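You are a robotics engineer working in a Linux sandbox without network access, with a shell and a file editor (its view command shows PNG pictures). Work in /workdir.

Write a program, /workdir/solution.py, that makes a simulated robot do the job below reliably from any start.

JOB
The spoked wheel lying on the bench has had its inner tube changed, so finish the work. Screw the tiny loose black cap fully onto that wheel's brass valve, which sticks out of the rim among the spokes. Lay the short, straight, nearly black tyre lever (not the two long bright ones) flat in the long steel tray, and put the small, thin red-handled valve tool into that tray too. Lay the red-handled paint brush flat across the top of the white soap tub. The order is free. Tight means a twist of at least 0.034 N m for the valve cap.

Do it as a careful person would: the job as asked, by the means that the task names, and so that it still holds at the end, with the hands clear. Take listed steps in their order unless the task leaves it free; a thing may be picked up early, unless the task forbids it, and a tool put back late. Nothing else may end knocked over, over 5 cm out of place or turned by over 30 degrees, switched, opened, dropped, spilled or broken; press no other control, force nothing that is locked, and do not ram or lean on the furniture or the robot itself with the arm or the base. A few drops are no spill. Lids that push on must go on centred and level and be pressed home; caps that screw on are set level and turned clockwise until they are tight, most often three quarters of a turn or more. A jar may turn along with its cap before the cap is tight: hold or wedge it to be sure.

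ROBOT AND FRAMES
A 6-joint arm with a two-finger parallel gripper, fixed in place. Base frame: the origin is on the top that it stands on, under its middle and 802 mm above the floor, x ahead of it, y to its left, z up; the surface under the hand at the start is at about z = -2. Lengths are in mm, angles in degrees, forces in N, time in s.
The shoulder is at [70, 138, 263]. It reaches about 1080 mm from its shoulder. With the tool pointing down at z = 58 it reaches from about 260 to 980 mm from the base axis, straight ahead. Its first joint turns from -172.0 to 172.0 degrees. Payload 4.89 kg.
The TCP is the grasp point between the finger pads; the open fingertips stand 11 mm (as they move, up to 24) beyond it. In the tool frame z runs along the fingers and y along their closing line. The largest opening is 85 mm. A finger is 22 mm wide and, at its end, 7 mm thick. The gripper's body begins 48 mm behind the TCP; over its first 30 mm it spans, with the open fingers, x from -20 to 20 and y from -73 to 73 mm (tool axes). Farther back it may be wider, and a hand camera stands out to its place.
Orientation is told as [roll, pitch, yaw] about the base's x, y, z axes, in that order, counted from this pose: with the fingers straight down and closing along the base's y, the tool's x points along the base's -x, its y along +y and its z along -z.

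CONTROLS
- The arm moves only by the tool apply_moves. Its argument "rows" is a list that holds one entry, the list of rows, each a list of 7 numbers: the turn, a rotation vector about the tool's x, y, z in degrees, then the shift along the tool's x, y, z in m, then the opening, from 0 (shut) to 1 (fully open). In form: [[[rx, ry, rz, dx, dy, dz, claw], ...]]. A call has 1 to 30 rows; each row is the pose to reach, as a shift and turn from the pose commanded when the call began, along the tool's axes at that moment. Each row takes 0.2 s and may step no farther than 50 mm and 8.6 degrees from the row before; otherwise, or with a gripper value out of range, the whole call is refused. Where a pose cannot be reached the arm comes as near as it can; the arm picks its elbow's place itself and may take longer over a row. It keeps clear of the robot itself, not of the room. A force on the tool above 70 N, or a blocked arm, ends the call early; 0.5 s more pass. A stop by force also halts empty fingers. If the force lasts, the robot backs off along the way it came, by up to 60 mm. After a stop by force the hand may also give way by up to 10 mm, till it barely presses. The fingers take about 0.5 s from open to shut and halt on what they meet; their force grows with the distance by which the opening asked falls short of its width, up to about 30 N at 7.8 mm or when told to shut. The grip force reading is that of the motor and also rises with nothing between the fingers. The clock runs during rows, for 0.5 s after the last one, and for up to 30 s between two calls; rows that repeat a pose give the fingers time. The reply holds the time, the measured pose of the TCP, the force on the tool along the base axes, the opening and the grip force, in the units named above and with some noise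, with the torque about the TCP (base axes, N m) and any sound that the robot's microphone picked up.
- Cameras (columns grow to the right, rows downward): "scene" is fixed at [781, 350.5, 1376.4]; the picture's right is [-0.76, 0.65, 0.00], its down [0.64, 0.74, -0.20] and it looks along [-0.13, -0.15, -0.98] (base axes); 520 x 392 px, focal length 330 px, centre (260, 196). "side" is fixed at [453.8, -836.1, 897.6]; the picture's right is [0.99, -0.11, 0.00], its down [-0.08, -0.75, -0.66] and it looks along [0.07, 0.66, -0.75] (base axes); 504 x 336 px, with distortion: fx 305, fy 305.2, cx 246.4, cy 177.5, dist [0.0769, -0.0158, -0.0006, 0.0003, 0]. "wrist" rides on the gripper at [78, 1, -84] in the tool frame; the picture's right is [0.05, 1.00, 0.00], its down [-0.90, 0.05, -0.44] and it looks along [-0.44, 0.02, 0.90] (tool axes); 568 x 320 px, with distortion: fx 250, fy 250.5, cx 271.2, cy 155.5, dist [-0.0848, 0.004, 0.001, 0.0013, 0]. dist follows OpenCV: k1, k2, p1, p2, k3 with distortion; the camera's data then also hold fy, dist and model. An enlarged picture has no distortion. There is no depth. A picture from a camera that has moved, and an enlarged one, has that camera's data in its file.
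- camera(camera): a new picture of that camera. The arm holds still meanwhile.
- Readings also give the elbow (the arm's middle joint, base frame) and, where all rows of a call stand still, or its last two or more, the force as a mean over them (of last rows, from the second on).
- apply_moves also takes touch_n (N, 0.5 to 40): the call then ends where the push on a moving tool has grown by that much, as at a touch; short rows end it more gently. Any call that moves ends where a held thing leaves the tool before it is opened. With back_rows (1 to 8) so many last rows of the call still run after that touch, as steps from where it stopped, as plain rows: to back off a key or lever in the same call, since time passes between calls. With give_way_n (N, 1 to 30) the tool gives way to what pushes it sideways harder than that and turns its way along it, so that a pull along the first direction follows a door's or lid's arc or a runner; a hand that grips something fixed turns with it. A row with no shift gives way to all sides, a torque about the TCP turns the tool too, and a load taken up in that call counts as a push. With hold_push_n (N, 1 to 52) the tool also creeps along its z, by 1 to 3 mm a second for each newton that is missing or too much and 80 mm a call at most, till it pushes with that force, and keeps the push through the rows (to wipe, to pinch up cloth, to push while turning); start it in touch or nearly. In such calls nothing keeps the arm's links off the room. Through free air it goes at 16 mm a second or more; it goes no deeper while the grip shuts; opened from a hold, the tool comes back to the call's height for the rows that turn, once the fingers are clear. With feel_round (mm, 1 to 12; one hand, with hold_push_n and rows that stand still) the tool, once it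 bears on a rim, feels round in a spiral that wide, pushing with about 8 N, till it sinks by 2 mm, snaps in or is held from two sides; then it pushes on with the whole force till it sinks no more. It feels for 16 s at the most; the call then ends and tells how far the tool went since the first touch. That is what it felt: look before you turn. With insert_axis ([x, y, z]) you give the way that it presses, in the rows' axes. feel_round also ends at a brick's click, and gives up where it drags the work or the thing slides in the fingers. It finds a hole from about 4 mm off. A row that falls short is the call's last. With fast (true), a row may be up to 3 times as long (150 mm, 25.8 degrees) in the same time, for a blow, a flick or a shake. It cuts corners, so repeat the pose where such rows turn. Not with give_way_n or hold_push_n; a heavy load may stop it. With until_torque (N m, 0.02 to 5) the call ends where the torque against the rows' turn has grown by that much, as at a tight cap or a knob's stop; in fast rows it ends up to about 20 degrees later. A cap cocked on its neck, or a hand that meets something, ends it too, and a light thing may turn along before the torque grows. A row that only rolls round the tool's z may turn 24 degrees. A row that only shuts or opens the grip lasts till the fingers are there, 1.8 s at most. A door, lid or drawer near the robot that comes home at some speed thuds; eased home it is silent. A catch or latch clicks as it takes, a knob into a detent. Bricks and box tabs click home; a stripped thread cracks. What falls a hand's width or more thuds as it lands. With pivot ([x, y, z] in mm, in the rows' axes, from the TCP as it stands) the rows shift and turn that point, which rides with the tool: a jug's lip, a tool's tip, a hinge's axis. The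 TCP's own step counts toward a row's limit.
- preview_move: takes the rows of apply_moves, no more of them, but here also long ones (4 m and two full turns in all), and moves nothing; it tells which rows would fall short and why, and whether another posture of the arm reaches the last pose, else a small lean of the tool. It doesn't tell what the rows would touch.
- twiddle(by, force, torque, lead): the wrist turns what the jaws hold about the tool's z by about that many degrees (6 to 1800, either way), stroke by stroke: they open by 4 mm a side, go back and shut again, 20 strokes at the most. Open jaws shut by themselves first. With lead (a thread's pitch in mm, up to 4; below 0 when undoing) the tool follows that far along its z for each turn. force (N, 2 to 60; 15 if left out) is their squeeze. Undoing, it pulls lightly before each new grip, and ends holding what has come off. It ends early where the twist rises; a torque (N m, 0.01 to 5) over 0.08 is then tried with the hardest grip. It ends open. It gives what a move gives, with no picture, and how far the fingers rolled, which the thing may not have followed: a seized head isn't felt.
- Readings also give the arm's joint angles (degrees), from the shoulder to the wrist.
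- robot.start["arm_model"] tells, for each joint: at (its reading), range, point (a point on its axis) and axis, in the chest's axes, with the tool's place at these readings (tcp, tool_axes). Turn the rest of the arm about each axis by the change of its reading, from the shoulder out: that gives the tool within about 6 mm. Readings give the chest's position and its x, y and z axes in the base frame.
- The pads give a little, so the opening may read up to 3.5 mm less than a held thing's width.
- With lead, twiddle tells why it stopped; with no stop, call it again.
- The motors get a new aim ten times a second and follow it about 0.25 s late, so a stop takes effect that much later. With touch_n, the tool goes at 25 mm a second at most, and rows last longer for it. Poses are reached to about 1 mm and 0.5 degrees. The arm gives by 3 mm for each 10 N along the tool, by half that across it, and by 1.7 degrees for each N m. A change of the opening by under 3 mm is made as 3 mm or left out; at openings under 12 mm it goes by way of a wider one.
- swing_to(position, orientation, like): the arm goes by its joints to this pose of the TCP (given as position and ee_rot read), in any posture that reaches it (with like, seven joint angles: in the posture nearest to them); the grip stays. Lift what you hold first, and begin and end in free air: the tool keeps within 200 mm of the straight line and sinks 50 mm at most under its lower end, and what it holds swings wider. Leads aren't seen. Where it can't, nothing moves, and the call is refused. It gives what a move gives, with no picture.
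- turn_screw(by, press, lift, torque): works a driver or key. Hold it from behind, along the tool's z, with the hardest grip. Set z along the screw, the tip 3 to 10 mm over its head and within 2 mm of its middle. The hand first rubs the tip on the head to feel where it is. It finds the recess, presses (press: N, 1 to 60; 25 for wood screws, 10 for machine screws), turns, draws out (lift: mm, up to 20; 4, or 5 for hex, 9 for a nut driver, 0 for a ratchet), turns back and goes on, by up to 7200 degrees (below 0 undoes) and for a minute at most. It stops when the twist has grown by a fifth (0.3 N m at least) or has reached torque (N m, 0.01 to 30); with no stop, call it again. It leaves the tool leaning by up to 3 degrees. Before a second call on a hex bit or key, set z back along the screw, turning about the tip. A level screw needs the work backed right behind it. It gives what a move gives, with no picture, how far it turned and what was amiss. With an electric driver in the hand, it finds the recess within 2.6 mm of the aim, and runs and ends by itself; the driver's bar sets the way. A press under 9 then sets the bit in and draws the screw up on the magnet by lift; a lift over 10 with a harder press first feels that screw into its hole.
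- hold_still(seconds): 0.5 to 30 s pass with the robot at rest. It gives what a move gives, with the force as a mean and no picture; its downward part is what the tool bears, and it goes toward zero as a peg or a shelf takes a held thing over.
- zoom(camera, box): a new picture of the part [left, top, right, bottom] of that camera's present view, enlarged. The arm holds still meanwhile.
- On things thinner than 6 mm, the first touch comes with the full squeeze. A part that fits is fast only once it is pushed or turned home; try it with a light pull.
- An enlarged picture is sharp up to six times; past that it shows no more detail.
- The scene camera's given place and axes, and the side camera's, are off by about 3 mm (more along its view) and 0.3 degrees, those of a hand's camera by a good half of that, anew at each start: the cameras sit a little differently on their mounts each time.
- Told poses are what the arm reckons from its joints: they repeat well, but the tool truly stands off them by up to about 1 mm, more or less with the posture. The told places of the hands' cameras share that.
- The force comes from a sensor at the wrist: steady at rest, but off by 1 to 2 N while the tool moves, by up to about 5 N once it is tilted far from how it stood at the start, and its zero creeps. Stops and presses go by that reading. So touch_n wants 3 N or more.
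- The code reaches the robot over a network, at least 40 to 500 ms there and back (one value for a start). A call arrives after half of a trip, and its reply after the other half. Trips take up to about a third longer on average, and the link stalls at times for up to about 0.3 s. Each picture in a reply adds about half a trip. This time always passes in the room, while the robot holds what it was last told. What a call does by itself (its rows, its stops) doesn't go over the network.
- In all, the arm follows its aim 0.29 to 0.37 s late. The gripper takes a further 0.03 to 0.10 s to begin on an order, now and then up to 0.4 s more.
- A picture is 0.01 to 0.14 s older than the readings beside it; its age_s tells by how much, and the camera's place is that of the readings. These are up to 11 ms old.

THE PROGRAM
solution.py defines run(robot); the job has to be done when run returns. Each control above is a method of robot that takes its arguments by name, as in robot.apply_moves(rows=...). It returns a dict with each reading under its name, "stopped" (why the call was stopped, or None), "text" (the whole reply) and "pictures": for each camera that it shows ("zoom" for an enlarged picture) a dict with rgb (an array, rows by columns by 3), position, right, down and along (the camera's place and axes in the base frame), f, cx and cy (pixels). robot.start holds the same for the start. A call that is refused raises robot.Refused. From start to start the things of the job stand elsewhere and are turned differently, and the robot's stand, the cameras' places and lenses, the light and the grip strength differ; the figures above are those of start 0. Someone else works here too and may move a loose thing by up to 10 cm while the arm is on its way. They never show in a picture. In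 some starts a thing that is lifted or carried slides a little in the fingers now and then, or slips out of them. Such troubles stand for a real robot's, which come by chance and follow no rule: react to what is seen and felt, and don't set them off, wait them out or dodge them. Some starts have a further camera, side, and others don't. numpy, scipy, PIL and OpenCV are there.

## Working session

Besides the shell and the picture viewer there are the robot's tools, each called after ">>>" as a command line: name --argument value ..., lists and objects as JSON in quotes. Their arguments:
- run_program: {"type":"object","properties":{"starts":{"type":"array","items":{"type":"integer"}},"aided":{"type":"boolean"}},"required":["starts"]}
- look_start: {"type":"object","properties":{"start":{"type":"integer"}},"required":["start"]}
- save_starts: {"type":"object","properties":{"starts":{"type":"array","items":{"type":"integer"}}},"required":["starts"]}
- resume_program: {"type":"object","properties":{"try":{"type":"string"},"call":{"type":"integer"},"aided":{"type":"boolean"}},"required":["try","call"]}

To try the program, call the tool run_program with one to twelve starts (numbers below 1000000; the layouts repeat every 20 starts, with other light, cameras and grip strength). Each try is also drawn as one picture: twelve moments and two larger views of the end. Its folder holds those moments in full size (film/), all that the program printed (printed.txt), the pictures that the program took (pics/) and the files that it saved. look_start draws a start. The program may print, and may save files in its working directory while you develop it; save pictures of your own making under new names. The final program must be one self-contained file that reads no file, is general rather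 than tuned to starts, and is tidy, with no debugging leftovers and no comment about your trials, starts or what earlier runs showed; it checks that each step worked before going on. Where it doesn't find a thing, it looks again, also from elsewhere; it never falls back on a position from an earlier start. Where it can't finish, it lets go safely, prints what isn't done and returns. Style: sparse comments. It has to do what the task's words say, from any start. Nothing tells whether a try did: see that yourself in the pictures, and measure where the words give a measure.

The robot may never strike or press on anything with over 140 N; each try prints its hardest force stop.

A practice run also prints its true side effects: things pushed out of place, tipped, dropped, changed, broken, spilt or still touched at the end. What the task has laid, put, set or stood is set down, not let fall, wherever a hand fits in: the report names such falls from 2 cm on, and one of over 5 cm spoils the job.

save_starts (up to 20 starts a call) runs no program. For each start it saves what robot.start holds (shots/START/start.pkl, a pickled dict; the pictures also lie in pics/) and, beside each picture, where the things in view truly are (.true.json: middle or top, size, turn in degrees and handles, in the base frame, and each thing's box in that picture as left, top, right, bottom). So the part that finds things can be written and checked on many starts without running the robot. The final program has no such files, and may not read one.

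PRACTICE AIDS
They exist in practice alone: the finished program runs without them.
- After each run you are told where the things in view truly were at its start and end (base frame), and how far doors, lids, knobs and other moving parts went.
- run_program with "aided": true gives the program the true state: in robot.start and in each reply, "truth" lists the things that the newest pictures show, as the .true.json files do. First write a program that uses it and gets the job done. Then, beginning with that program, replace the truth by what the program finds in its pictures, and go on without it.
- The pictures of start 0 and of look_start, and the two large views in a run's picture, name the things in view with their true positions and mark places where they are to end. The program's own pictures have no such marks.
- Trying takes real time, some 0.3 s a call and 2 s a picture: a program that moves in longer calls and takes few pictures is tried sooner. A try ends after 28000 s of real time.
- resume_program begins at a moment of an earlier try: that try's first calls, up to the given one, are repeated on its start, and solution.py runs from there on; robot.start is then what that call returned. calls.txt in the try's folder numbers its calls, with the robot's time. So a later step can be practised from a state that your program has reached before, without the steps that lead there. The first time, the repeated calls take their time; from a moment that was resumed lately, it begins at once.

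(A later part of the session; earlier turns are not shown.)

```bash
cd /workdir && cat src/c_shape.py
```

```text
# ---------------------------------------------------------------- shapes

class Outline:
    """The edge of an upright prism that shows one of the cues more strongly than what lies round it."""

    def __init__(self, cues, weight, corners, low, high, count, taper=0.0, two_sided=False):
        self.cues, self.weight, self.low, self.high, self.taper = cues.split(), weight, low, high, taper
        corners = np.array(corners, float)
        sides = np.roll(corners, -1, 0) - corners
        run = np.r_[0, np.cumsum(norm(sides))]
        at = (np.arange(count) + 0.5) * run[-1] / count
        side = np.searchsorted(run, at) - 1
        way = np.pad(unit(sides)[side], ((0, 0), (0, 1)))
        self.points = np.pad(corners[side], ((0, 0), (0, 1))) + way * (at - run[side])[:, None]
        self.normals = np.cross(way, UP)
        aside = np.abs(((self.points[None] - self.points[:, None]) * way[:, None]).sum(-1))
        self.opposite = (aside + 20 * self.normals @ self.normals.T).argmin(1) if two_sided else np.arange(count)

    def contrast(self, view, poses, gap, unseen):
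        """How well the picture bears out this outline at each of the poses."""
        axes = axes_of(poses).transpose(0, 2, 1)
        eye = np.einsum("kij,kj->ki", axes, view.eye - poses[:, :3])
        top = self.points + UP * self.high
        foot = self.points + UP * self.low - self.normals * self.taper
        wall = self.normals * (self.high - self.low) - UP * self.taper
        edge = np.where(((eye[:, None] - top) * wall).sum(-1, keepdims=True) > 0, foot, top)
        inner, outer = (poses[:, None, :3] + (edge + self.normals * d) @ axes for d in (-gap, gap))
        step = np.max([view.read(cue, inner) - view.read(cue, outer) for cue in self.cues], 0)
        step = np.nan_to_num(np.tanh(1.5 * step), nan=unseen)
        return self.weight * np.minimum(step, step[:, self.opposite] + 0.15).mean(1)

    def maps(self, view, grid):
        """For twelve directions, how strongly the cues fall off that way at each cell."""
        plane = grid + UP * (0.3 * self.low + 0.7 * self.high)
        slopes = [np.nan_to_num(np.gradient(cv2.GaussianBlur(view.read(cue, plane), (5, 5), 0.8))) for cue in self.cues]
        return [np.tanh(-4 * np.min([x * along_x + y * along_y for along_x, along_y in slopes], 0))
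                * (self.weight / len(self.points)) for x, y, _ in heading(np.arange(12) * 30.0).astype(np.float32)]


class Patch(Outline):
    """Points that have to show a cue; where they don't, the match loses."""

    def lack(self, view, points):
        return self.weight * np.nan_to_num(np.clip(2 * view.read(self.cues[0], points) - 1.2, -1, 0))

    def contrast(self, view, poses, gap, unseen):
        points = poses[:, None, :3] + (self.points + UP * self.high) @ axes_of(poses).transpose(0, 2, 1)
        return self.lack(view, points).mean(1)

    def maps(self, view, grid):
        return [self.lack(view, grid + UP * self.high) / len(self.points)] * 12


@dataclass(eq=False)
class Shape:
    name: str
    size: tuple
    outlines: list
    least_score: float
    period: int = 360

    def score(self, views, poses, gap=0.0, unseen=0.15):
        poses, gap = np.atleast_2d(poses), max(gap, min(self.size[1] / 14, 1.2))
        total = sum(o.contrast(view, poses, max(gap, 2 * view.grain(poses[0, :3])), unseen)
                    for view in views for o in self.outlines)
        return total / len(views) / sum(o.weight for o in self.outlines if not isinstance(o, Patch))

    def seen_score(self, view, pose):
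        """The score of the part that is in sight."""
        least, most = (self.score([view], pose, unseen=value)[0] for value in (0, 1))
        return least / max(1 - (most - least), 0.55)

    def fit(self, views, pose, spread):
        """The best score and pose within about the spread (along, across, up, yaw, slope) of the given pose."""
        draw = np.random.default_rng(0)
        spread = np.array(spread, float) * [1, 1, 1, self.period > 0, 1]
        steps = draw.normal(size=(200, 5)) * spread
        cloud = pose + np.c_[steps[:, :3] @ axes_of(pose).T, steps[:, 3:]]
        for gap in spread[1] * 0.75 ** np.arange(6 + 2 * np.count_nonzero(spread)):
            best = cloud[np.argsort(-self.score(views, cloud, min(gap, self.size[1] / 2)))[:20]]
            steps, pose = best - pose, best.mean(0)
            cloud = pose + draw.normal(size=(100, 20)) @ steps / np.sqrt(20)
        return min(self.seen_score(view, pose) for view in views), pose

    def search(self, view, middle, radius, allowed=None, count=8):
        """Level poses at the middle's height that match the picture, with their scores, the best first."""
        cell = max(min(self.size[1] / 5, self.size[0] / 12, 6), view.grain(middle))
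        extent = max(norm(o.points).max() for o in self.outlines)
        cells, pad = int(radius / cell), int(extent / cell) + 2
        grid, side = level_grid(middle, cells + pad, cell), 2 * cells + 1
        edges = [o.maps(view, grid) for o in self.outlines]
        best, best_yaw = np.full((side, side), -np.inf, np.float32), np.zeros((side, side))
        for yaw in np.arange(0, max(self.period, 1), np.degrees(2.2 * cell / extent)):
            total, axes = np.zeros_like(best), turn(UP * yaw).T
            for o, maps in zip(self.outlines, edges):
                offsets = np.round(o.points @ axes / cell).astype(int) + pad
                for (i, j, _), k in zip(offsets, np.round((bearing(o.normals) + yaw) / 30).astype(int) % 12):
                    total += maps[k][i:i + side, j:j + side]
            best_yaw[total > best] = yaw
            np.maximum(best, total, out=best)
        if allowed:
            best *= allowed(grid[pad:-pad, pad:-pad])
        peaks = np.argwhere((best == ndimage.maximum_filter(best, max(7, pad))) & (best > 0))
        peaks = sorted(map(tuple, peaks), key=lambda at: -best[at])[:count]
        spread = [cell + self.size[0] / 25, cell, 0, np.degrees(1.5 * cell / extent), 0]
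        found = [self.fit([view], pose_at(grid[i + pad, j + pad], best_yaw[i, j]), spread) for i, j in peaks]
        return sorted(found, key=lambda match: -match[0])

    def corners(self, pose, margin=0.0):
        length, width, height = self.size
        return to_base(pose, list(itertools.product((-length / 2 - margin, length / 2 + margin),
                                                    (-width / 2 - margin, width / 2 + margin),
                                                    (-margin, height + margin))))

    def balls(self, margin=0.0):
        """Rows of x, y, z and radius that fill the thing, with a margin to its sides."""
        length, width, height = self.size
        radius = min(width, height) / 2
        ahead, aside = length / 2 - radius + margin, width / 2 - radius + margin
        return np.array([(u, v, radius, radius) for u in np.linspace(-ahead, ahead, 7) for v in (-aside, aside)])

    def distance(self, pose, points):
        length, width, height = self.size
        return box_distance(to_thing(pose, points), (-length / 2, -width / 2, 0), (length / 2, width / 2, height))


def circle(radius, x=0.0, y=0.0):
    return heading(np.arange(0, 360, 7.5))[:, :2] * radius + (x, y)


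def mirrored(*half_widths, y=0.0):
    return [(u, y - w) for u, w in half_widths] + [(u, y + w) for u, w in half_widths[::-1]]


def rounded(x, y, corner):
    return mirrored((-x, y - corner), (0.3 * corner - x, y - 0.3 * corner), (corner - x, y),
                    (x - corner, y), (x - 0.3 * corner, y - 0.3 * corner), (x, y - corner))


WHEEL = Shape("wheel", (566, 566, 105), [
    Outline("dark grey", 1.5, circle(283), 70, 70, 48),
    Outline("light", 2, circle(216), 102, 102, 48),
    Outline("light", 1, circle(78), 121, 121, 24)], 0.3, period=0)
VALVE = Shape("valve", (8, 8, 0), [
    Outline("light yellow", 1.2, circle(4), 0, 0, 24),
    Outline("dark", 0.6, circle(2.2), 0, 0, 18),
    Outline("light grey", 1.2, circle(1.1), -0.7, -0.7, 12, two_sided=True),
    Patch("yellow", 1, circle(3.2), 0, 0, 12)], 0.58, period=0)
CAP = Shape("valve cap", (12.5, 12.5, 15), [
    Outline("dull", 1.2, circle(5.8), 0, 12, 24, taper=-0.3, two_sided=True),
    Outline("grey", 0.8, circle(4.8), 15, 15, 16, two_sided=True),
    Patch("wood", 0.8, circle(17), 0, 4, 20),
    Patch("grey", 0.6, circle(2), 0, 15, 6)], 0.55, period=0)
LEVER = Shape("tyre lever", (250, 16, 9), [
    Outline("dark grey", 1, mirrored((-125, 4), (-110, 9), (-60, 6), (60, 6), (110, 8), (125, 3)), 2, 7, 96,
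            two_sided=True),
    Patch("black", 1.5, mirrored((-120, 1), (120, 1)), 0, 7, 48)], 0.45, period=180)
TOOL = Shape("valve tool", (92, 14, 12), [
    Outline("red", 1, mirrored((-46, 6.5), (10, 6.5)), 4, 8, 40, two_sided=True),
    Outline("light grey", 0.25, mirrored((10, 1.6), (46, 1.4)), 6, 6, 16)], 0.3)
BRUSH = Shape("brush", (222, 51, 17), [
    Outline("red", 1, mirrored((-114, 4), (-108, 11), (-94, 14.5), (-74, 15), (-34, 10), (-20, 12), (-2, 20), (15, 24)),
            4, 11, 56),
    Outline("dark", 0.3, mirrored((55, 25.5), (108, 25.5)), 3, 14, 24)], 0.55)
TUB = Shape("soap tub", (102, 102, 35), [
    Outline("white", 1, rounded(51, 51, 11), 0, 35, 56, taper=6),
    Patch("light", 1, rounded(30, 30, 5), 0, 28, 16)], 0.45, period=90)
TRAY = Shape("tray", (432, 136, 50), [
    Outline("grey light", 1, rounded(216, 68, 14), 0, 49, 80, taper=7.5),
    Outline("dark", 0.8, rounded(208.5, 59.6, 10), 48, 48, 80),
    Outline("red", 0.3, circle(16.5, 160, -30), 4, 21, 12),
    Outline("yellow", 0.2, circle(11, 89.5, 27.5), 4, 15, 10),
    Outline("yellow", 0.2, mirrored((2, 9.5), (35, 9.5), y=-37), 8, 18, 10),
    Outline("dark wood", 0.1, circle(23, 20, 24.5), 4, 9, 12),
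    Patch("grey", 0.6, rounded(205, 57, 10), 0, 48, 40)], 0.35)
WRENCH = Shape("impact wrench", (136, 64, 233), [
    Outline("green", 1, mirrored((-69, 22), (-60, 31), (20, 31), (30, 24)), 195, 210, 32),
    Outline("grey dark", 0.4, mirrored((34, 26), (66, 16)), 200, 204, 12),
    Outline("dark", 0.4, mirrored((78, 11), (133, 11)), 200, 204, 16)], 0.4)
```

```bash
cd /workdir && cat src/d_arm.py
```

```text
# ---------------------------------------------------------------- the robot

SHOULDER = np.array([60.0, 0.0, 263.0])
UPPER_ARM, FOREARM, WRIST_OFFSET, WRIST_LINK, HAND_LENGTH = 425.0, 392.0, 134.0, 100.0, 242.0
WIDEST = 85.0


def tip_length(opening):
    """How far the fingertips stand beyond the TCP."""
    return np.sqrt(57 ** 2 - (opening / 2 - 6.5) ** 2) - 33


def finger_balls(opening):
    half, tip = opening / 2, tip_length(opening)
    return np.array([(x * a, y * b, z, radius) for x, y, z, radius in (
        (7.5, half + 3.5, tip - 3.5, 3.5), (4, half + 7, tip - 12, 7), (4, half + 7, tip - 27, 7),
        (4, half + 18, tip - 54, 14)) for a in (-1, 1) for b in (-1, 1)])


def hand_balls(opening):
    links = [(0, side * y, z, radius) for side in (-1, 1)
             for y, z, radius in ((36 + opening / 4, -55, 18), (52 + opening / 20, -75, 20), (20, -72, 26))]
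    camera_and_body = [(76, -18, -104, 32), (76, 18, -104, 32), (-38, 0, -100, 30), (0, 0, -115, 48), (0, 0, -160, 48),
                       (0, 0, -210, 52), (0, 0, -265, 56)]
    return np.vstack([finger_balls(opening), links, camera_and_body])


@dataclass
class Hand:
    """A pose of the tool, or an array of them."""
    tcp: np.ndarray
    axes: np.ndarray

    def __getitem__(self, index):
        return Hand(self.tcp[index], self.axes[index])

    def shifted(self, by):
        return Hand(self.tcp + by, self.axes)

    def back(self, length):
        return self.shifted(-length * self.axes[..., 2])

    def on(self, pose):
        """From the frame of a thing at that pose into the base frame."""
        axes = axes_of(pose)
        return Hand(pose[..., :3] + (axes @ self.tcp[..., None])[..., 0], axes @ self.axes)

    def carry(self, points):
        return self.tcp[..., None, :] + points @ np.swapaxes(self.axes, -1, -2)

    def local(self, points):
        return (points - self.tcp[..., None, :]) @ self.axes

    def between(self, other, share):
        return Hand(self.tcp + share * (other.tcp - self.tcp), self.axes @ turn(share * turn_of(self.axes.T @ other.axes)))


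class Posture:
    """How the arm stands, elbow up, when the tool's z points that way from the TCP."""

    def __init__(self, tcp, along):
        self.tcp, self.along = tcp, along
        wrist = tcp - HAND_LENGTH * along - SHOULDER
        radius = norm(wrist[..., :2])
        self.side = heading(bearing(wrist) + 90 - np.degrees(np.arcsin(WRIST_OFFSET / np.maximum(radius, WRIST_OFFSET))))
        self.ahead = unit(np.cross(along, self.side))
        self.span = wrist - WRIST_LINK * self.ahead - WRIST_OFFSET * self.side
        self.slack = np.minimum(np.minimum(UPPER_ARM + FOREARM - 6 - norm(self.span), norm(self.span) - 130), radius - 190)

    def roll(self, axes):
        """The angle of the last joint."""
        return np.degrees(np.arctan2((np.cross(axes[..., 0], self.ahead) * self.along).sum(-1),
                                     -(axes[..., 0] * self.ahead).sum(-1)))

    def hand(self, roll):
        angle = np.radians(roll)[..., None]
        x = -(self.ahead * np.cos(angle) + np.cross(self.along, self.ahead) * np.sin(angle))
        return Hand(self.tcp, np.stack([x, np.cross(self.along, x), self.along], -1))

    def elbow(self):
        length = norm(self.span)[..., None]
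        part = (UPPER_ARM ** 2 - FOREARM ** 2 + length ** 2) / (2 * length)
        rise = np.sqrt(np.maximum(UPPER_ARM ** 2 - part ** 2, 0))
        return SHOULDER + (self.span * part + np.cross(self.span, self.side) * rise) / length

    def forearm(self):
        """Points along the forearm and the wrist."""
        elbow, end = self.elbow(), SHOULDER + self.span
        return np.stack([elbow + share * (end - elbow) for share in np.linspace(0, 1, 6)]
                        + [end + self.side * y for y in (75, 150)], -2)


def posture_of(hand):
    return Posture(hand.tcp, hand.axes[..., 2])


def roll_of(hand):
    return posture_of(hand).roll(hand.axes)


def strain(hand):
    """A cost that grows toward the ends of the arm's reach and is endless beyond them."""
    posture = posture_of(hand)
    roll = np.abs(posture.roll(hand.axes))
    return np.where((posture.slack > 0) & (roll < 168),
                    (np.maximum(35 - posture.slack, 0) / 15) ** 2 + roll / 150 + np.maximum(roll - 150, 0) / 8, np.inf)


class Arm:
    """Moves, grips and pictures."""

    def __init__(self, robot):
        self.robot = robot
        self.note(robot.start)
        self.aim = self.hand
        self.asked = min(self.opening, WIDEST)
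        self.lens = View(robot.start["pictures"]["wrist"])
        self.lens.eye, self.lens.axes = self.hand.local(self.lens.eye)[0], self.lens.axes @ self.hand.axes
        self.lens_error = np.zeros(6)
        self.held, self.grip, self.held_width = None, None, 0.0

    def note(self, reply):
        axes = Rotation.from_euler("xyz", reply["ee_rot"], degrees=True).as_matrix() @ FINGERS_DOWN
        self.hand = Hand(np.array(reply["position"], float), axes)
        self.opening = reply["opening"]
        return reply

    def call(self, control, **arguments):
        try:
            return getattr(self.robot, control)(**arguments)
        except self.robot.Refused as refusal:
            raise Trouble(f"{control} was refused: {refusal}") from refusal

    def send(self, hands, **options):
        """Run through the poses, a row each; tells whether the last was reached."""
        for first in range(0, len(hands), 30):
            part = hands[first:first + 30]
            rows = [[*turn_of(self.aim.axes.T @ h.axes), *self.aim.local(h.tcp)[0] / 1000, self.asked / WIDEST] for h in part]
            reply = self.note(self.call("apply_moves", rows=[np.array(rows).tolist()], **options))
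            there = (not reply["stopped"] and norm(self.hand.tcp - part[-1].tcp) < 3
                     and norm(turn_of(self.hand.axes.T @ part[-1].axes)) < 2)
            self.aim = part[-1].between(self.hand, 0.3 if there else 1.0)
            if self.held and self.opening < min(self.held_width - 5, 6):
                name, self.held = self.held.name, None
                raise Trouble(f"the {name} slipped out of the fingers")
            if not there:
                return False
        return True

    def follow(self, path, step, **options):
        """Go along a list of poses in even steps of at most that length."""
        path = [self.aim, *path]
        run = np.cumsum([0] + [max(norm(b.tcp - a.tcp) / step, norm(turn_of(a.axes.T @ b.axes)) / 7.5, 1e-6)
                               for a, b in zip(path, path[1:])])
        marks = np.interp(np.linspace(0, run[-1], int(run[-1]) + 2)[1:], run, np.arange(len(path)) - 1e-9)
        return self.send([path[int(m)].between(path[int(m) + 1], m % 1) for m in marks], **options)

    def move(self, *path, step=15):
        if not self.follow(path, step):
            raise Trouble("the arm was held up")

    def touches(self, goal, step):
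        """Creep toward the goal; tells whether something was met on the way."""
        return not self.follow([goal], step, touch_n=3.5)

    def set_opening(self, opening):
        self.asked = float(np.clip(opening, 0, WIDEST))
        self.send([self.aim] * 3)

    def let_go(self, play):
        self.held = None
        self.set_opening(self.opening + play)

    def balls(self):
        balls = hand_balls(max(self.opening, self.asked))
        if self.held:
            load = self.held.balls()
            balls = np.vstack([balls, np.c_[self.grip.local(load[:, :3]), load[:, 3]]])
        return balls

    def hide_hand(self, view, hand):
        """Blank the fingers, and what they hold, in a picture of the wrist camera."""
        half, tip = self.opening / 2, tip_length(self.opening)
        view.hidden[:] = 0
        view.hide(hand.carry(np.array(list(itertools.product((-22, 22), (-75, 75), (-60, -46))))))
        for side, (x, outer, z) in itertools.product((-1, 1), ((14, 17, tip + 3), (17, 36, tip - 38))):
            box = itertools.product((-x, x), (side * (half - 2), side * (half + outer)), (-50, z))
            view.hide(hand.carry(np.array(list(box))))
        if self.held:
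            for ball in self.held.balls():
                cube = ball[:3] + np.array(list(itertools.product((-1, 1), repeat=3))) * (
                    ball[3] + [self.held.size[0] / 14 + 2, self.held.size[1] / 5, 2])
                view.hide(hand.carry(self.grip.local(cube)))

    def look(self, point=None, width=0):
        """A picture from the wrist; with a point, one enlarged to that width around it."""
        if point is None:
            picture = self.call("camera", camera="wrist")["pictures"]["wrist"]
        else:
            local, size = self.hand.local(point)[0], self.lens.size
            half = size * np.clip(width / self.lens.grain(local) / size[0], 1 / 6, 0.9) / 2
            middle = np.clip(self.lens.pixels(local), half, size - half)
            picture = self.call("zoom", camera="wrist", box=[int(v) for v in (*(middle - half), *(middle + half))])
            picture = picture["pictures"]["zoom"]
        view = View(picture)
        view.eye = view.eye + self.hand.axes @ self.lens_error[:3]
        view.axes = view.axes @ turn(self.hand.axes @ self.lens_error[3:]).T
        self.hide_hand(view, self.hand)
        return view

    def overview(self):
        whole = self.call("camera", camera="scene")["pictures"]["scene"]
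        height, width = whole["rgb"].shape[:2]
        wide, high = width // 3 + 3, height // 3 + 2
        boxes = [[left, top, left + wide, top + high]
                 for top in (0, (height - high) // 2, height - high) for left in (0, (width - wide) // 2, width - wide)]
        return stitch(whole, [self.call("zoom", camera="scene", box=box)["pictures"]["zoom"] for box in boxes], 3)
```

```bash
cd /workdir && cat src/e_room.py
```

```text
# ---------------------------------------------------------------- obstacles and plans

# The parts in the tray, in its own frame: flat ones as boxes, tall ones as rods.
TRAY_BOXES = [((-186, -49, 0), (-33, 42, 10)), ((-2, 3, 0), (42, 47, 9)), ((77, 15, 0), (103, 41, 15)),
              ((135, 3, 0), (175, 42, 16))]
TRAY_RODS = [((-156, -5, 22), (-126, -25, 22), 14), ((-122, -50, 17), (-10, -9, 17), 6), ((-185, -40, 12), (-125, -54, 12), 13),
             ((10, -37, 15), (45, -33, 15), 11), ((50, -32, 10), (112, -23, 10), 3), ((66, -40, 0), (66, -40, 26), 21),
             ((80, -43, 30), (165, -52, 30), 9), ((160, -30, 0), (160, -30, 14), 17)]
WRENCH_RODS = [((-45, 0, 202), (45, 0, 202), 42), ((50, 0, 202), (125, 0, 202), 28), ((-15, 0, 40), (-15, 0, 200), 32),
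               ((-45, 0, 30), (25, 0, 30), 50)]


def tray_distance(local):
    rim = box_distance(local, (-216, -68, 0), (216, 68, 50))
    hollow = box_distance(local, (-203, -57, 4), (203, 57, 300))
    return np.min([np.maximum(rim, -hollow)] + [box_distance(local, *box) for box in TRAY_BOXES]
                  + [rod_distance(local, *rod) for rod in TRAY_RODS], 0)


def wheel_distance(local):
    section = np.stack([norm(local[..., :2]), local[..., 2]], -1)
    return np.min([norm(section - (248, 70)) - 35, norm(section - (212, 92)) - 11,
                   box_distance(section, (-99, 0), (215, 85)), box_distance(section, (-99, 0), (81, 121)),
                   box_distance(section, (-99, 0), (48, 134))], 0)


class Room:
    """What is known to lie where."""

    def __init__(self):
        self.bench = -5.0
        self.poses = {}
        self.clutter = None

    def distance(self, points, skip=None):
        nearest = np.minimum(box_distance(points, (-120, -235, -20), (165, 130, 100)),
                             rod_distance(points, SHOULDER * (1, 1, 0), SHOULDER, 85))
        for shape, pose in self.poses.items():
            near = norm((points - pose[:3])[..., :2]) < shape.size[0] / 2 + 180
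            if shape is skip or not near.any():
                continue
            local = to_thing(pose, points[near])
            if shape is WRENCH:
                distance = np.min([rod_distance(local, *rod) for rod in WRENCH_RODS], 0)
            elif shape in (TRAY, WHEEL):
                distance = tray_distance(local) if shape is TRAY else wheel_distance(local)
            else:
                distance = shape.distance(pose, points[near])
            nearest[near] = np.minimum(nearest[near], distance)
        return nearest

    def map_clutter(self, views, shape):
        """Mark what is not bare bench around a thing; it counts as 40 mm high."""
        pose = self.poses[shape]
        grid = level_grid((*pose[:2], self.bench + 15), 70, 2.5)
        for view in views:
            view.hide(shape.corners(pose, 3))
        wood = np.array([view.read("wood", grid) for view in views])
        taken = ndimage.binary_opening((wood < 0.3).any(0) & ~(wood >= 0.3).any(0), iterations=2)
        taken &= norm((grid - self.poses[WHEEL][:3])[..., :2]) > 300
        field = 2.5 * (ndimage.distance_transform_edt(~taken) - ndimage.distance_transform_edt(taken))
        self.clutter = (grid[0, 0], field) if taken.any() else None

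    def clutter_gap(self, hand, balls):
        if self.clutter is None:
            return np.full(hand.tcp.shape[:-1], 99.0)
        corner, field = self.clutter
        points = hand.carry(balls[:, :3])
        aside = ndimage.map_coordinates(field, np.moveaxis((points - corner)[..., :2] / 2.5, -1, 0), order=1, cval=99)
        section = np.stack([aside, points[..., 2] - self.bench], -1)
        return (box_distance(section, (-999, -99), (0, 40)) - balls[:, 3]).min(-1)

    def clearance(self, hand, balls, skip=None):
        """The least gap from the hand and the forearm to known things."""
        return np.minimum((self.distance(hand.carry(balls[:, :3]), skip) - balls[:, 3]).min(-1),
                          self.distance(posture_of(hand).forearm(), skip).min(-1) - 60)

    def headroom(self, hand, balls):
        return (hand.carry(balls[:, :3])[..., 2] - balls[:, 3]).min(-1) - self.bench

    def route(self, start, goal, balls):
        """Poses that lead from start to goal as low as is safe, rounding or clearing what is in the way."""
        share = np.linspace(0, 1, 25)[:, None]
        ends = np.array([[bearing(h.tcp - SHOULDER), norm((h.tcp - SHOULDER)[:2]), h.tcp[2], roll_of(h), *h.axes[:, 2]]
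                         for h in (start, goal)])
        blend = ends[0] + share * (ends[1] - ends[0])
        direct = SHOULDER * (1, 1, 0) + heading(blend[:, 0]) * blend[:, 1:2] + UP * blend[:, 2:3]
        along, roll = unit(blend[:, 4:]), blend[:, 3]
        lifts = np.arange(0, 330, 15.0)
        tightest = min(5, *(self.clearance(h, balls) - 2 for h in (start, goal)))
        routes = []
        for bulge in (0, 0.15, -0.15, 0.3, -0.3):
            line = direct + np.cross(UP, goal.tcp - start.tcp) * bulge * np.sin(np.pi * share)
            raised = line + UP * lifts[:, None, None]
            tries = Posture(raised, np.broadcast_to(along, raised.shape)).hand(roll)
            free = (self.clearance(tries, balls) > 22) & (self.headroom(tries, balls) > 85)
            height = ndimage.maximum_filter1d(lifts[free.argmax(0)], 3) + line[:, 2]
            line[:, 2] = np.minimum(np.maximum.accumulate(height), np.maximum.accumulate(height[::-1])[::-1])
            tcp = np.vstack([np.linspace(start.tcp, line[0], 6), line, np.linspace(line[-1], goal.tcp, 6)])
            posture = Posture(tcp, np.pad(along, ((6, 6), (0, 0)), "edge"))
            path = posture.hand(np.pad(roll, 6, "edge"))
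            if posture.slack.min() > -3 and self.clearance(path, balls).min() > tightest:
                routes.append((line[:, 2].max() + 150 * abs(bulge), [path[k] for k in range(1, len(tcp))]))
                if line[:, 2].max() < ends[:, 2].max() + 20:
                    break
        if not routes:
            raise OutOfReach("there is no clear way for the arm")
        return min(routes, key=lambda route: route[0])[1]


def cheapest(cost, further_cost):
    """The index with the least total of a ready cost and a dearer one, which is worked out only as needed."""
    order = np.argsort(cost)[:np.isfinite(cost).sum()]
    best, least = None, np.inf
    for first in range(0, min(len(order), 6000), 200):
        batch = order[first:first + 200]
        if cost[batch[0]] >= least:
            break
        total = cost[batch] + further_cost(batch)
        if total.min() < least:
            best, least = batch[total.argmin()], total.min()
    return best


def squeeze(gap, wanted):
    """A cost for having less room than wanted."""
    return np.where(gap > -3, 3 * (np.maximum(wanted - gap, 0) / wanted) ** 2, np.inf)


# Where a thing may be gripped: place along it, its width there, and a cost.
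HOLDS = {CAP: [(0, 12.5, 0)],
         LEVER: [(0, 12, 0), (-22, 12, 0.2), (22, 12, 0.2), (-40, 12, 1.5), (40, 12, 1.5)],
         TOOL: [(-16, 13, 0), (0, 13, 0.8), (-34, 13, 0.8), (34, 3, 6)],
         BRUSH: [(34, 50, 0), (-34, 20, 1.0)]}
PLAY_TO_TAKE, PLAY_TO_LET_GO = 17.0, 7.0


def grips_on(shape, place, width):
    """Poses of the tool in the thing's frame, with the fingertips just above its underside, and their costs."""
    spins, pitches = (range(0, 360, 15), [0]) if shape is CAP else ((0, 180), np.arange(-45, 46, 7.5))
    angles = np.array(list(itertools.product(spins, pitches, (0, -7, 7, -13, 13) if shape is TOOL else [0])))
    axes = Rotation.from_euler("zyx", angles, degrees=True).as_matrix() @ FINGERS_DOWN
    opening = width + PLAY_TO_TAKE
    lowest = 11 * np.abs(axes[:, 2, 0]) + (opening / 2 + 7) * np.abs(axes[:, 2, 1])
    tcp = np.c_[place + 11 * axes[:, 0, 2], 0 * lowest, 1 + lowest] - axes[:, :, 2] * tip_length(width)
    return Hand(tcp, axes), (angles[:, 1] / 25) ** 2 + (angles[:, 2] / 8) ** 2


def spots_for(room, shape):
    """Poses in which a thing may end, and their costs."""
    if shape is BRUSH:
        target, balls = room.poses[TUB], shape.balls(12)
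        local = np.array([(*(UP * 35 - 6 * heading(yaw)), yaw) for yaw in range(0, 360, 15)])
        cost = np.abs(wrap(local[:, 3], 90)) / 25
    elif shape is LEVER:
        target, balls = room.poses[TRAY], shape.balls(3)
        local = np.array([(u, v, 10 if u < -55 else 16, yaw)
                          for u in range(-62, 63, 31) for v in (20, 24, 28) for yaw in (0, 180)], float)
        cost = local[:, 2] / 4 + np.abs(local[:, 1] - 24) / 8
    else:
        target, balls = room.poses[TRAY], shape.balls()[:8]
        gaps = [(u, v, 10) for u in (-82, -74) for v in (-8, -5, -2)] + [(u, v, 4) for u in (108, 116) for v in (-8, -4)]
        local = np.array([(*(gap + 16 * heading(yaw + end)), yaw + end)
                          for gap in gaps + [(22, 0, 14)] for yaw in (-10, 0, 10, 20) for end in (0, 180)])
        cost = np.abs(wrap(local[:, 3], 180)) / 25
    spots = np.c_[to_base(target, local[:, :3]), target[3] + local[:, 3], 0 * cost]
    gap = np.min([room.distance(Hand(spots[:, :3] + UP * z, axes_of(spots)).carry(balls[:, :3]), shape) - balls[:, 3]
                  for z in (3, 13)], (0, 2))
    return spots, cost + np.maximum(3 - gap, 0) / 2


def plan_laying(room, shape, grips, grip_cost, width, shunned=()):
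    """The best pair of a grip and a spot: its cost, the grip's index and the spot."""
    spots, spot_cost = spots_for(room, shape)
    for spot in shunned:
        spot_cost = spot_cost + 6 * np.exp(-norm(to_thing(spot, spots[:, :3]) / (40, 6, 99)) ** 2)
    which, where = (index.ravel() for index in np.indices((len(grip_cost), len(spots))))
    hands, balls = grips[which].on(spots[where]), hand_balls(width + PLAY_TO_LET_GO)
    cost = grip_cost[which] + spot_cost[where] + np.maximum(strain(hands), strain(hands.shifted(UP * 100)))

    def crowding(batch):
        tips = np.min([room.clearance(hands[batch].shifted(UP * z), balls[:8], shape) for z in (3, 13)], 0)
        rest = np.min([room.clearance(hands[batch].shifted(UP * z), balls[8:], shape) for z in (3, 40, 90)], 0)
        return np.maximum(3 - tips, 0) / 2 + squeeze(rest, 10)

    best = cheapest(cost, crowding)
    return (np.inf, None, None) if best is None else (cost[best] + crowding(best), which[best], spots[where[best]])


def plan_grip(room, shape):
    """A grip that suits both where the thing lies and where it is to go, and the width to expect."""
    plans = []
    for place, width, hold_cost in HOLDS[shape]:
        grips, cost = grips_on(shape, place, width)
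        hands, balls = grips.on(room.poses[shape]), hand_balls(width + PLAY_TO_TAKE)
        gap = np.min([room.clearance(hands.back(d), balls, shape) for d in (3, 15, 30, 60, 100)], 0)
        cost = (cost + hold_cost + np.maximum(strain(hands), strain(hands.back(110))) + squeeze(gap, 8)
                + np.minimum(squeeze(room.clutter_gap(hands, balls), 8), 7))
        total, which = (cost.min(), cost.argmin()) if shape is CAP else plan_laying(room, shape, grips, cost, width)[:2]
        if np.isfinite(total):
            plans.append((total, grips[which], width))
    if not plans:
        raise Trouble(f"the hand can't get at the {shape.name}")
    return min(plans, key=lambda plan: plan[0])[1:]


def plan_view(room, arm, shape, pose, earlier=()):
    """A pose of the tool from which the wrist camera sees a thing well, and from another side than earlier."""
    middle = pose[:3] + UP * shape.size[2] / 2
    rolls, leans, downs, asides, fars = np.array(list(itertools.product(
        range(-150, 151, 25), (0, 15, 30, 45), (2, 14, 26), (-32, -16, 0, 16, 32), (1, 1.3, 1.7))), float).T
    along = heading(bearing(middle - SHOULDER)) * np.sin(np.radians(leans))[:, None] - UP * np.cos(np.radians(leans))[:, None]
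    sight = unit(np.c_[-np.tan(np.radians(downs)), np.tan(np.radians(asides)), np.ones_like(downs)])
    target = arm.lens.eye + sight * fars[:, None] * np.clip(170 + 0.3 * shape.size[0], 200, 330)
    hands = Hand(np.broadcast_to(middle, along.shape), None)
    for _ in range(3):
        axes = Posture(hands.tcp, along).hand(rolls).axes
        hands = Hand(middle - (axes @ target[..., None])[..., 0], axes)
    eyes = hands.carry(arm.lens.eye[None])[:, 0]
    toward = unit(eyes - middle)

    arm.hide_hand(arm.lens, Hand(np.zeros(3), np.eye(3)))
    marks = to_base(pose, np.array([(u, v, 0.7) for u in np.linspace(-0.5, 0.5, 5) for v in (-0.5, 0, 0.5)])
                    * np.add(shape.size, (40, 40, 0)))
    at = np.moveaxis(arm.lens.pixels(hands.local(marks))[..., ::-1], -1, 0)
    unseen = ndimage.map_coordinates(arm.lens.hidden, at, order=0, cval=1).mean(-1)
    cost = (10 * unseen + 3 * fars + leans / 40 + 6 * (1 - toward[:, 2]) + strain(hands) / 2
            + np.abs(rolls - roll_of(arm.aim)) / 120)
    for view in earlier:
        apart = (toward - unit(view.eye - middle)) @ axes_of(pose) * (0.6 if shape.period else 1, 1, 1)
        cost += 8 * np.maximum(0.5 - norm(apart), 0)

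    def hindrance(batch):
        balls = arm.balls()
        rays = middle + toward[batch, None] * np.arange(40, 220, 15.0)[:, None]
        free = (room.clearance(hands[batch], balls) > 25) & (room.headroom(hands[batch], balls) > 70)
        return np.where(free, np.maximum(15 - room.distance(rays, shape).min(-1), 0) / 5, np.inf)

    best = cheapest(cost, hindrance)
    if best is None:
        raise OutOfReach(f"the {shape.name} is out of the wrist camera's range")
    return hands[best]
```

```bash
cd /workdir && cat src/f_job.py; cat dev.py mk.sh t0.py ds.py
```

```text
# ---------------------------------------------------------------- the job

VALVE_HEIGHT = 111.5
CAP_OUT = 4.5
CAP_TORQUE = 0.06


def upright(tcp, roll):
    return Posture(np.asarray(tcp, float), -UP).hand(np.float64(roll))


class Job:
    def __init__(self, robot):
        self.robot, self.arm, self.room = robot, Arm(robot), Room()
        self.poses = self.room.poses
        self.scene, self.scene_error = View(robot.start["pictures"]["scene"]), np.zeros(3)
        self.valve = None

    def travel(self, goal):
        self.arm.move(*self.room.route(self.arm.aim, goal, self.arm.balls()), step=22 if self.arm.held else 32)

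    def from_hub(self, points):
        return norm((points - self.poses[WHEEL][:3])[..., :2])

    # Finding things

    def survey(self, swing):
        """Move the arm aside by that angle and take a sharp picture of the whole bench."""
        wheels = self.in_scene(WHEEL)
        angle = swing + (bearing(wheels[0][1][:3] - SHOULDER) if wheels else 0)
        self.travel(upright(SHOULDER + 470 * heading(np.clip(angle, -90, 90)) + UP * 120, 0))
        self.scene = self.arm.overview()
        self.scene.eye += self.scene_error

    def in_scene(self, shape):
        """Scores and poses of what may be that thing in the scene camera's picture."""
        middle = np.array([550, 100, self.room.bench])
        if shape is LEVER:
            return (shape.search(self.scene, self.poses[WHEEL][:3] + UP * 108, 300, lambda p: self.from_hub(p) < 250)[:2]
                    + shape.search(self.scene, middle, 700, lambda p: (self.from_hub(p) > 250) & (norm(p) > 400))[:2])
        if shape in (CAP, TOOL):
            return shape.search(self.scene, middle, 700, lambda p: (self.from_hub(p) > 240) & (abs(norm(p) - 720) < 440))[:3]
        return shape.search(self.scene, middle, 750)[:2]

    def sight(self, shape, view, guess):
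        """The pose of a thing near the guess in one picture, or None."""
        heights = [guess[2]] + ([self.room.bench + h for h in (0, 35, 70, 105)] if shape in HOLDS else [])
        best = shape.least_score, None
        for height in heights:
            matches = shape.search(view, np.array([*guess[:2], height]), 135, count=4)
            best = max([best, *matches], key=lambda match: match[0])
            if best[0] > 1.25 * shape.least_score:
                break
        return best[1]

    def examine(self, shape, guess):
        """Look at a thing from two sides and note its pose; tells whether it was there."""
        views, sightings = [], []
        while len(views) < (5 if sightings else 2):
            self.travel(plan_view(self.room, self.arm, shape, guess, views[-2:]))
            views.append(self.arm.look())
            pose = self.sight(shape, views[-1], guess)
            if pose is None:
                continue
            guess = pose
            sightings.append((views[-1], pose))
            if len(sightings) > 1 and self.settle(shape, *zip(*sightings[-2:])):
                return True
        return False

    def settle(self, shape, views, poses):
        point, miss = crossing([v.eye for v in views], [p[:3] - v.eye for v, p in zip(views, poses)])
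        spread = [1.5 + shape.size[0] / 60, 2, 3, 1, 3 * (shape in (LEVER, BRUSH, TOOL))]
        starts = [poses[1]] + ([pose_at(point, poses[1][3])] if miss < 6 and -25 < point[2] < 140 else [])
        score, pose = max((shape.fit(views, start, spread) for start in starts), key=lambda match: match[0])
        if score < shape.least_score:
            return False
        if shape is not LEVER and pose[2] < self.room.bench + 4:
            pose = shape.fit(views, pose_at((*pose[:2], self.room.bench), pose[3]), [2, 2, 0, 1, 0])[1]
        self.poses[shape] = pose
        self.room.map_clutter(views, shape)
        return True

    def guesses(self, shape):
        if shape in self.poses:
            yield self.poses[shape]
        for swing in (-55, 55):
            self.survey(swing)
            yield from (pose for score, pose in self.in_scene(shape) if score > shape.least_score / 2)
        for angle in range(-90, 121, 35):
            yield pose_at(self.poses[WHEEL][:3] + 380 * heading(bearing(self.poses[WHEEL][:3]) + angle))

    def locate(self, shape):
        for guess in self.guesses(shape):
            try:
                if self.examine(shape, guess):
                    return
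            except OutOfReach:
                continue
        self.poses.pop(shape, None)
        raise Trouble(f"the {shape.name} was not found")

    def still_there(self, shape):
        view, pose = self.arm.look(), self.poses[shape]
        score, now = shape.fit([view], pose, [3, 2, 0, 1, 0])
        return score > 0.7 * shape.least_score and abs(to_thing(pose, now[:3])[1]) < 4

    def get_bearings(self):
        """A rough map from the scene camera, then the valve and the wheel from close by."""
        for swing in (-55, 55):
            self.survey(swing)
            for shape in (WHEEL, WRENCH, TRAY, TUB, BRUSH, LEVER, TOOL, CAP):
                matches = self.in_scene(shape) if shape is WHEEL or WHEEL in self.poses else []
                if shape not in self.poses and matches and matches[0][0] > 0.6 * shape.least_score:
                    self.poses[shape] = matches[0][1]
            if all(shape in self.poses for shape in (WHEEL, TRAY, TUB)):
                break
        if WHEEL not in self.poses:
            raise Trouble("the wheel was not found")
        self.find_valve()
        rough = self.poses[WHEEL]
        self.room.bench = self.valve[2] - VALVE_HEIGHT
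        if self.examine(WHEEL, rough):
            self.scene_error += (self.poses[WHEEL] - rough)[:3]
            for shape in self.poses.keys() - {WHEEL}:
                self.poses[shape][:3] += (self.poses[WHEEL] - rough)[:3]

    def find_valve(self):
        """Try the brassiest spots just inside the rim."""
        grid = level_grid(self.poses[WHEEL][:3] + UP * 100, 140, 1.5)
        yellow = np.nan_to_num(self.scene.read("yellow", grid))
        brass = ndimage.gaussian_filter(yellow - ndimage.grey_opening(yellow, 13), 2.5) * (abs(self.from_hub(grid) - 175) < 22)
        peaks = np.argwhere((brass == ndimage.maximum_filter(brass, 41)) & (brass > 0))
        for i, j in sorted(peaks, key=lambda at: -brass[tuple(at)])[:6]:
            point = grid[i, j] + UP * (VALVE_HEIGHT - 100)
            self.travel(upright(point + UP * 110, 0))
            matches = VALVE.search(self.arm.look(point, 170), point, 45, count=5)
            if matches and matches[0][0] > 0.85 * VALVE.least_score and self.measure_valve(matches[0][1][:3]):
                return
        raise Trouble("the valve was not found")

    def measure_valve(self, point):
        """Sight the valve's mouth from all round, which also shows how the camera sits on its mount."""
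        rays = []
        self.arm.lens_error = np.zeros(6)
        for roll, lean, height in ((-40, 0, 90), (-120, 0, 55), (-40, 20, 55), (40, 0, 55), (120, 20, 55)):
            self.travel(Hand(point, upright(point, roll).axes @ turn([0, lean, 0])).back(height))
            view = self.arm.look(point, 64)
            matches = VALVE.search(view, point, 15, count=3)
            if matches and matches[0][0] > VALVE.least_score:
                rays.append((view.eye, unit(matches[0][1][:3] - view.eye), self.arm.hand.axes))
                point = crossing(*list(zip(*rays))[:2])[0] if len(rays) > 1 else matches[0][1][:3]
        if len(rays) < 4:
            return False

        def misses(x):
            return np.concatenate([np.cross(x[:3] - eye - axes @ x[3:6], turn(axes @ x[6:]) @ way) / 0.15
                                   for eye, way, axes in rays] + [x[3:6] / 2, x[6:] / 0.2])

        result = least_squares(misses, np.r_[point, np.zeros(6)])
        if np.abs(result.fun).max() > 5:
            return False
        self.valve, self.arm.lens_error = result.x[:3], result.x[3:]
        return True

    # Taking and laying down

    def take(self, shape):
        arm, room = self.arm, self.room
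        for _ in range(4):
            self.locate(shape)
            grip, width = plan_grip(room, shape)
            hand = grip.on(self.poses[shape])
            self.travel(hand.back(110))
            arm.move(hand.back(60))
            if self.still_there(shape):
                break
            arm.move(hand.back(110))
        else:
            raise Trouble(f"the {shape.name} could not be made out from close by")
        pose, lean = self.poses[shape], -hand.axes[2, 2]
        on_bench = pose[2] < room.bench + 4
        arm.set_opening(width + PLAY_TO_TAKE)
        if arm.touches(hand.back(10), 4):
            raise Trouble(f"something is in the way of the {shape.name}")
        if arm.touches(hand.back(-(9 if on_bench else 3) / lean), 1.2):
            short = arm.hand.tcp[2] - hand.tcp[2]
            if short > 4.5:
                raise Trouble(f"the fingers did not get down beside the {shape.name}")
            if on_bench:
                pose[2] += short + 1
            arm.move(hand.back((short + (CAP_OUT if shape is CAP else 1.5)) / lean
                               + tip_length(width) - tip_length(arm.opening)))
        arm.set_opening(0)
        if abs(arm.opening - width + 1) > 4.5:
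            arm.let_go(PLAY_TO_TAKE)
            raise Trouble(f"the fingers missed the {shape.name}")
        arm.held, arm.held_width = shape, width
        arm.grip = Hand(to_thing(pose, arm.hand.tcp), grip.axes)
        arm.grip.tcp -= grip.axes[:, 1] * ((arm.grip.tcp - grip.tcp) @ grip.axes[:, 1])
        del self.poses[shape]
        arm.move(arm.aim.back(15), step=4)
        arm.move(arm.aim.back(65), step=12)

    def lay(self, shape, target):
        arm, shunned = self.arm, []
        self.locate(target)
        for attempt in range(5):
            spot = plan_laying(self.room, shape, arm.grip[None], np.zeros(1), arm.held_width, shunned)[2]
            if spot is None:
                raise Trouble(f"the {target.name} is out of reach with this grip")
            hand = arm.grip.on(spot)
            self.travel(hand.shifted(UP * 90))
            if not self.still_there(target):
                self.locate(target)
                continue
            if not arm.touches(hand.shifted(UP * 14), 5):
                arm.touches(hand.shifted(UP * -16), 1.2)
            short = arm.hand.tcp[2] - hand.tcp[2]
            if -14 < short < 8 + 2 * attempt:
                self.poses[shape] = spot + (0, 0, min(short, 0), 0, 0)
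                arm.let_go(PLAY_TO_LET_GO + 1)
                arm.move(arm.aim.shifted(UP * 20), step=4)
                arm.move(arm.aim.shifted(UP * 70))
                return
            shunned.append(spot)
            arm.move(hand.shifted(UP * 90))
            self.locate(target)
        raise Trouble(f"the {shape.name} found no rest at the {target.name}")

    def lies_right(self, shape, target):
        pose = self.poses[shape]
        middle, ends = to_thing(self.poses[target], pose[:3]), to_thing(self.poses[target], shape.corners(pose))
        if target is TUB:
            return norm(middle[:2]) < 28 and abs(middle[2] - 35) < 10 and abs(pose[4]) < 8
        return (np.abs(ends) < (212, 64, 55)).all() and (shape is TOOL or abs(pose[4]) < 6)

    def put_away(self, shape, target):
        if target not in self.poses:
            self.locate(target)
        self.take(shape)
        self.lay(shape, target)
        self.arm.set_opening(WIDEST)
        self.locate(shape)
        if not self.lies_right(shape, target):
            raise Trouble(f"the {shape.name} does not lie as it should")

    # The cap

    def fit_cap(self):
        arm = self.arm
        self.take(CAP)
        seat = upright(self.valve + UP * arm.grip.tcp[2], 0)
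        self.travel(seat.back(45))
        arm.look(seat.tcp + UP * 10, 90)
        if not arm.touches(seat.back(8), 4):
            arm.touches(seat.back(-6), 1)
        arm.send([arm.aim] * 10, hold_push_n=6, feel_round=3)
        for _ in range(3):
            reply = arm.note(arm.call("twiddle", by=1080, force=15, torque=CAP_TORQUE, lead=0.8))
            arm.aim, arm.asked, arm.held = arm.hand, arm.opening, None
            if abs(reply["fingers rolled"]) < 20:
                break
        arm.move(arm.aim.back(50), step=8)
        arm.set_opening(WIDEST)
        for roll in (-50, 50):
            self.travel(upright(self.valve + UP * 65, roll))
            arm.look(self.valve, 64)

    # The whole

    def recover(self):
        arm = self.arm
        if arm.held:
            arm.touches(arm.aim.shifted(UP * -300), 3)
            self.poses[arm.held] = pose_at((*arm.hand.tcp[:2], self.room.bench))
            arm.let_go(PLAY_TO_TAKE)
        arm.follow([arm.aim.back(np.clip(130 - arm.aim.tcp[2], 20, 110))], 10)
        arm.set_opening(WIDEST)

    def attempt(self, step, *arguments):
        for _ in range(4):
            try:
                step(*arguments)
                return True
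            except Trouble as trouble:
                print(f"Trouble: {trouble}.")
                self.recover()
        return False


def run(robot):
    job = Job(robot)
    if job.attempt(job.get_bearings):
        job.attempt(job.put_away, LEVER, TRAY)
        job.attempt(job.fit_cap)
        job.attempt(job.put_away, TOOL, TRAY)
        job.attempt(job.put_away, BRUSH, TUB)


# ---- development logging
import pickle, time, traceback
np.set_printoptions(precision=1, suppress=True, linewidth=200)
_run = run
def run(robot):
    LOG = open('log.txt', 'w'); N = [0, 0]; JOB = []
    def log(*a): print(*a, file=LOG, flush=True)
    def show(x):
        if isinstance(x, Shape): return x.name
        if isinstance(x, Hand): return 'H%s z%s' % (x.tcp, (x.axes[..., 2] * 100).round().astype(int))
        if isinstance(x, (tuple, list)): return '(' + ', '.join(show(y) for y in x[:4]) + ')'
        if isinstance(x, (float, np.floating)): return '%.2f' % x
        if isinstance(x, (View, Room, Arm, Job)): return '.'
        return str(x)
    call = Arm.call
    def call2(self, control, **k):
        r = call(self, control, **k); N[0] += 1
        if control in ('camera', 'zoom'):
            p = list(r['pictures'].values())[0]
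            pickle.dump(dict(n=N[0], cam=k['camera'], pic=p, hand=(self.hand.tcp, self.hand.axes), opening=self.opening, err=self.lens_error,
                             held=self.held and self.held.name, grip=self.grip and (self.grip.tcp, self.grip.axes), stack=[f.name for f in traceback.extract_stack() if f.name != 'g'][-6:-1],
                             poses={s.name: q.copy() for s, q in JOB[0].poses.items()}, valve=JOB[0].valve, bench=JOB[0].room.bench, truth=r.get('truth')), open('log.pkl', 'ab'))
            if k['camera'] != 'scene': log('    #%d pic %d' % (N[0], N[1]))
            N[1] += 1
        else:
            o = {a: b for a, b in k.items() if a != 'rows'}
            log('    #%d' % N[0], control[:7], len(k['rows'][0]) if 'rows' in k else '', o or '', r['position'], r['ee_rot'], 'F', r['wrist_force'], 'o', r['opening'], 'STOP ' + r['stopped'].replace('the force on the tool changed by as much as was asked', 'touch').split('; the commanded')[0][11:] if r['stopped'] else '',
                r['text'].replace('\n', '|') if control == 'twiddle' or 'feel_round' in k else '')
        return r
    Arm.call = call2
    def wrapped(f, name, before):
        def g(*a, **k):
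            if before: log('>>', name, show(a[1:]))
            try: r = f(*a, **k)
            except Trouble as e: log('!!', name, e); raise
            if not before: log(' ', name, show(a[1:3]) if name != 'fit' else a[0].name + str(len(a[1])), '->', show(r))
            return r
        return g
    init = Job.__init__
    def init2(self, r): JOB.append(self); init(self, r)
    Job.__init__ = init2
    for n, f in list(vars(Job).items()):
        if callable(f) and n not in ('__init__', 'travel', 'from_hub', 'guesses', 'attempt'):
            setattr(Job, n, wrapped(f, n, n in ('take', 'lay', 'put_away', 'fit_cap', 'recover', 'locate', 'survey', 'get_bearings')))
    fit = Shape.fit; fit2 = wrapped(fit, 'fit', False)
    Shape.fit = lambda *a: (fit if traceback.extract_stack(limit=2)[0].name in ('search', '<listcomp>') else fit2)(*a)
    globals()['plan_grip'] = wrapped(plan_grip, 'plan_grip', False)
    t0 = time.process_time()
    _run(robot)
    log('END cpu', round(time.process_time() - t0), 'calls', N, 'valve', JOB[0].valve, 'bench', JOB[0].room.bench, JOB[0].arm.lens_error)
#!/bin/sh
cat src/[a-z]_*.py > solution.py
[ "$1" = final ] || cat dev.py >> solution.py
python -c "import ast;ast.parse(open('solution.py').read())"
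from ds import *
import os
os.system('cat src/[a-z]_*.py > sol%d.tmp; mv sol%d.tmp sol.py'%(os.getpid(),os.getpid()))
from sol import *
np.set_printoptions(precision=1, suppress=True, linewidth=200)
def get(L,tag): return [l[1] for l in L if l[0]==tag]
def scene(L): return stitch(get(L,'scene')[0],get(L,'tile'),3)
NAMES={'wheel':'rear wheel','valve cap':'valve cap','tyre lever':'worn tyre lever','valve tool':'red valve tool','brush':'soap brush','soap tub':'tyre soap tub','tray':'long steel tray','impact wrench':'cordless impact wrench','valve':'valve pin'}
def draw(view,sh,pose,W=340,H=260,txt='',zoom=None):
    c=view.pixels(sh.corners(pose,6)); lo,hi=c.min(0),c.max(0); m=(lo+hi)/2; k=zoom or min(W/(hi-lo)[0],H/(hi-lo)[1],12)*.8
    A=np.array([[k,0,W/2-k*m[0]],[0,k,H/2-k*m[1]]]); im=cv2.warpAffine((255*(view.rgb/255)**.8).astype(np.uint8),A,(W,H))
    for o in sh.outlines:
        if isinstance(o,Patch): continue
        for q in view.pixels(to_base(pose,o.points+UP*o.high)): cv2.circle(im,tuple(np.round(A@[*q,1]).astype(int).tolist()),1,(0,255,255),-1)
    cv2.putText(im,txt,(3,14),0,.5,(0,255,0),1); return im
def tpose(T,sh):
    t=T[NAMES[sh.name]]; return pose_at(np.array(t['centre'])-UP*sh.size[2]/2,t.get('yaw',0))
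def rscene(L,k=0):
    S=[l['pic'] for l in L if l['cam']=='scene'][10*k:10*k+10]; return stitch(S[0],S[1:],3)
def rview(l):
    a=Arm.__new__(Arm); a.hand=Hand(*l['hand']); a.opening=l['opening']; a.held={s.name:s for s in HOLDS}.get(l['held']); a.grip=l['grip'] and Hand(*l['grip']); a.lens_error=l['err']
    a.call=lambda *x,**k:{'pictures':{'wrist':l['pic']}}
    return a.look()
import pickle,glob,numpy as np,cv2
def load(d):
    out=[]
    with open(d+'/log.pkl','rb') as f:
        while True:
            try: out.append(pickle.load(f))
            except EOFError: return out
def runs(pat='007_*'): return {d.split('/')[1]:load(d) for d in sorted(glob.glob('runs/'+pat))}
def grid(ims,cols,out='pics/a.png',W=1700):
    h=max(i.shape[0] for i in ims); w=max(i.shape[1] for i in ims)
    G=np.zeros((h*((len(ims)+cols-1)//cols),w*cols,3),np.uint8)
    for k,i in enumerate(ims):
        if i.ndim==2: i=np.dstack([i]*3)
        G[h*(k//cols):h*(k//cols)+i.shape[0],w*(k%cols):w*(k%cols)+i.shape[1]]=np.clip(i,0,255)
    if G.shape[1]>W: G=cv2.resize(G,None,fx=W/G.shape[1],fy=W/G.shape[1],interpolation=cv2.INTER_AREA)
    cv2.imwrite(out,G[...,::-1])
```

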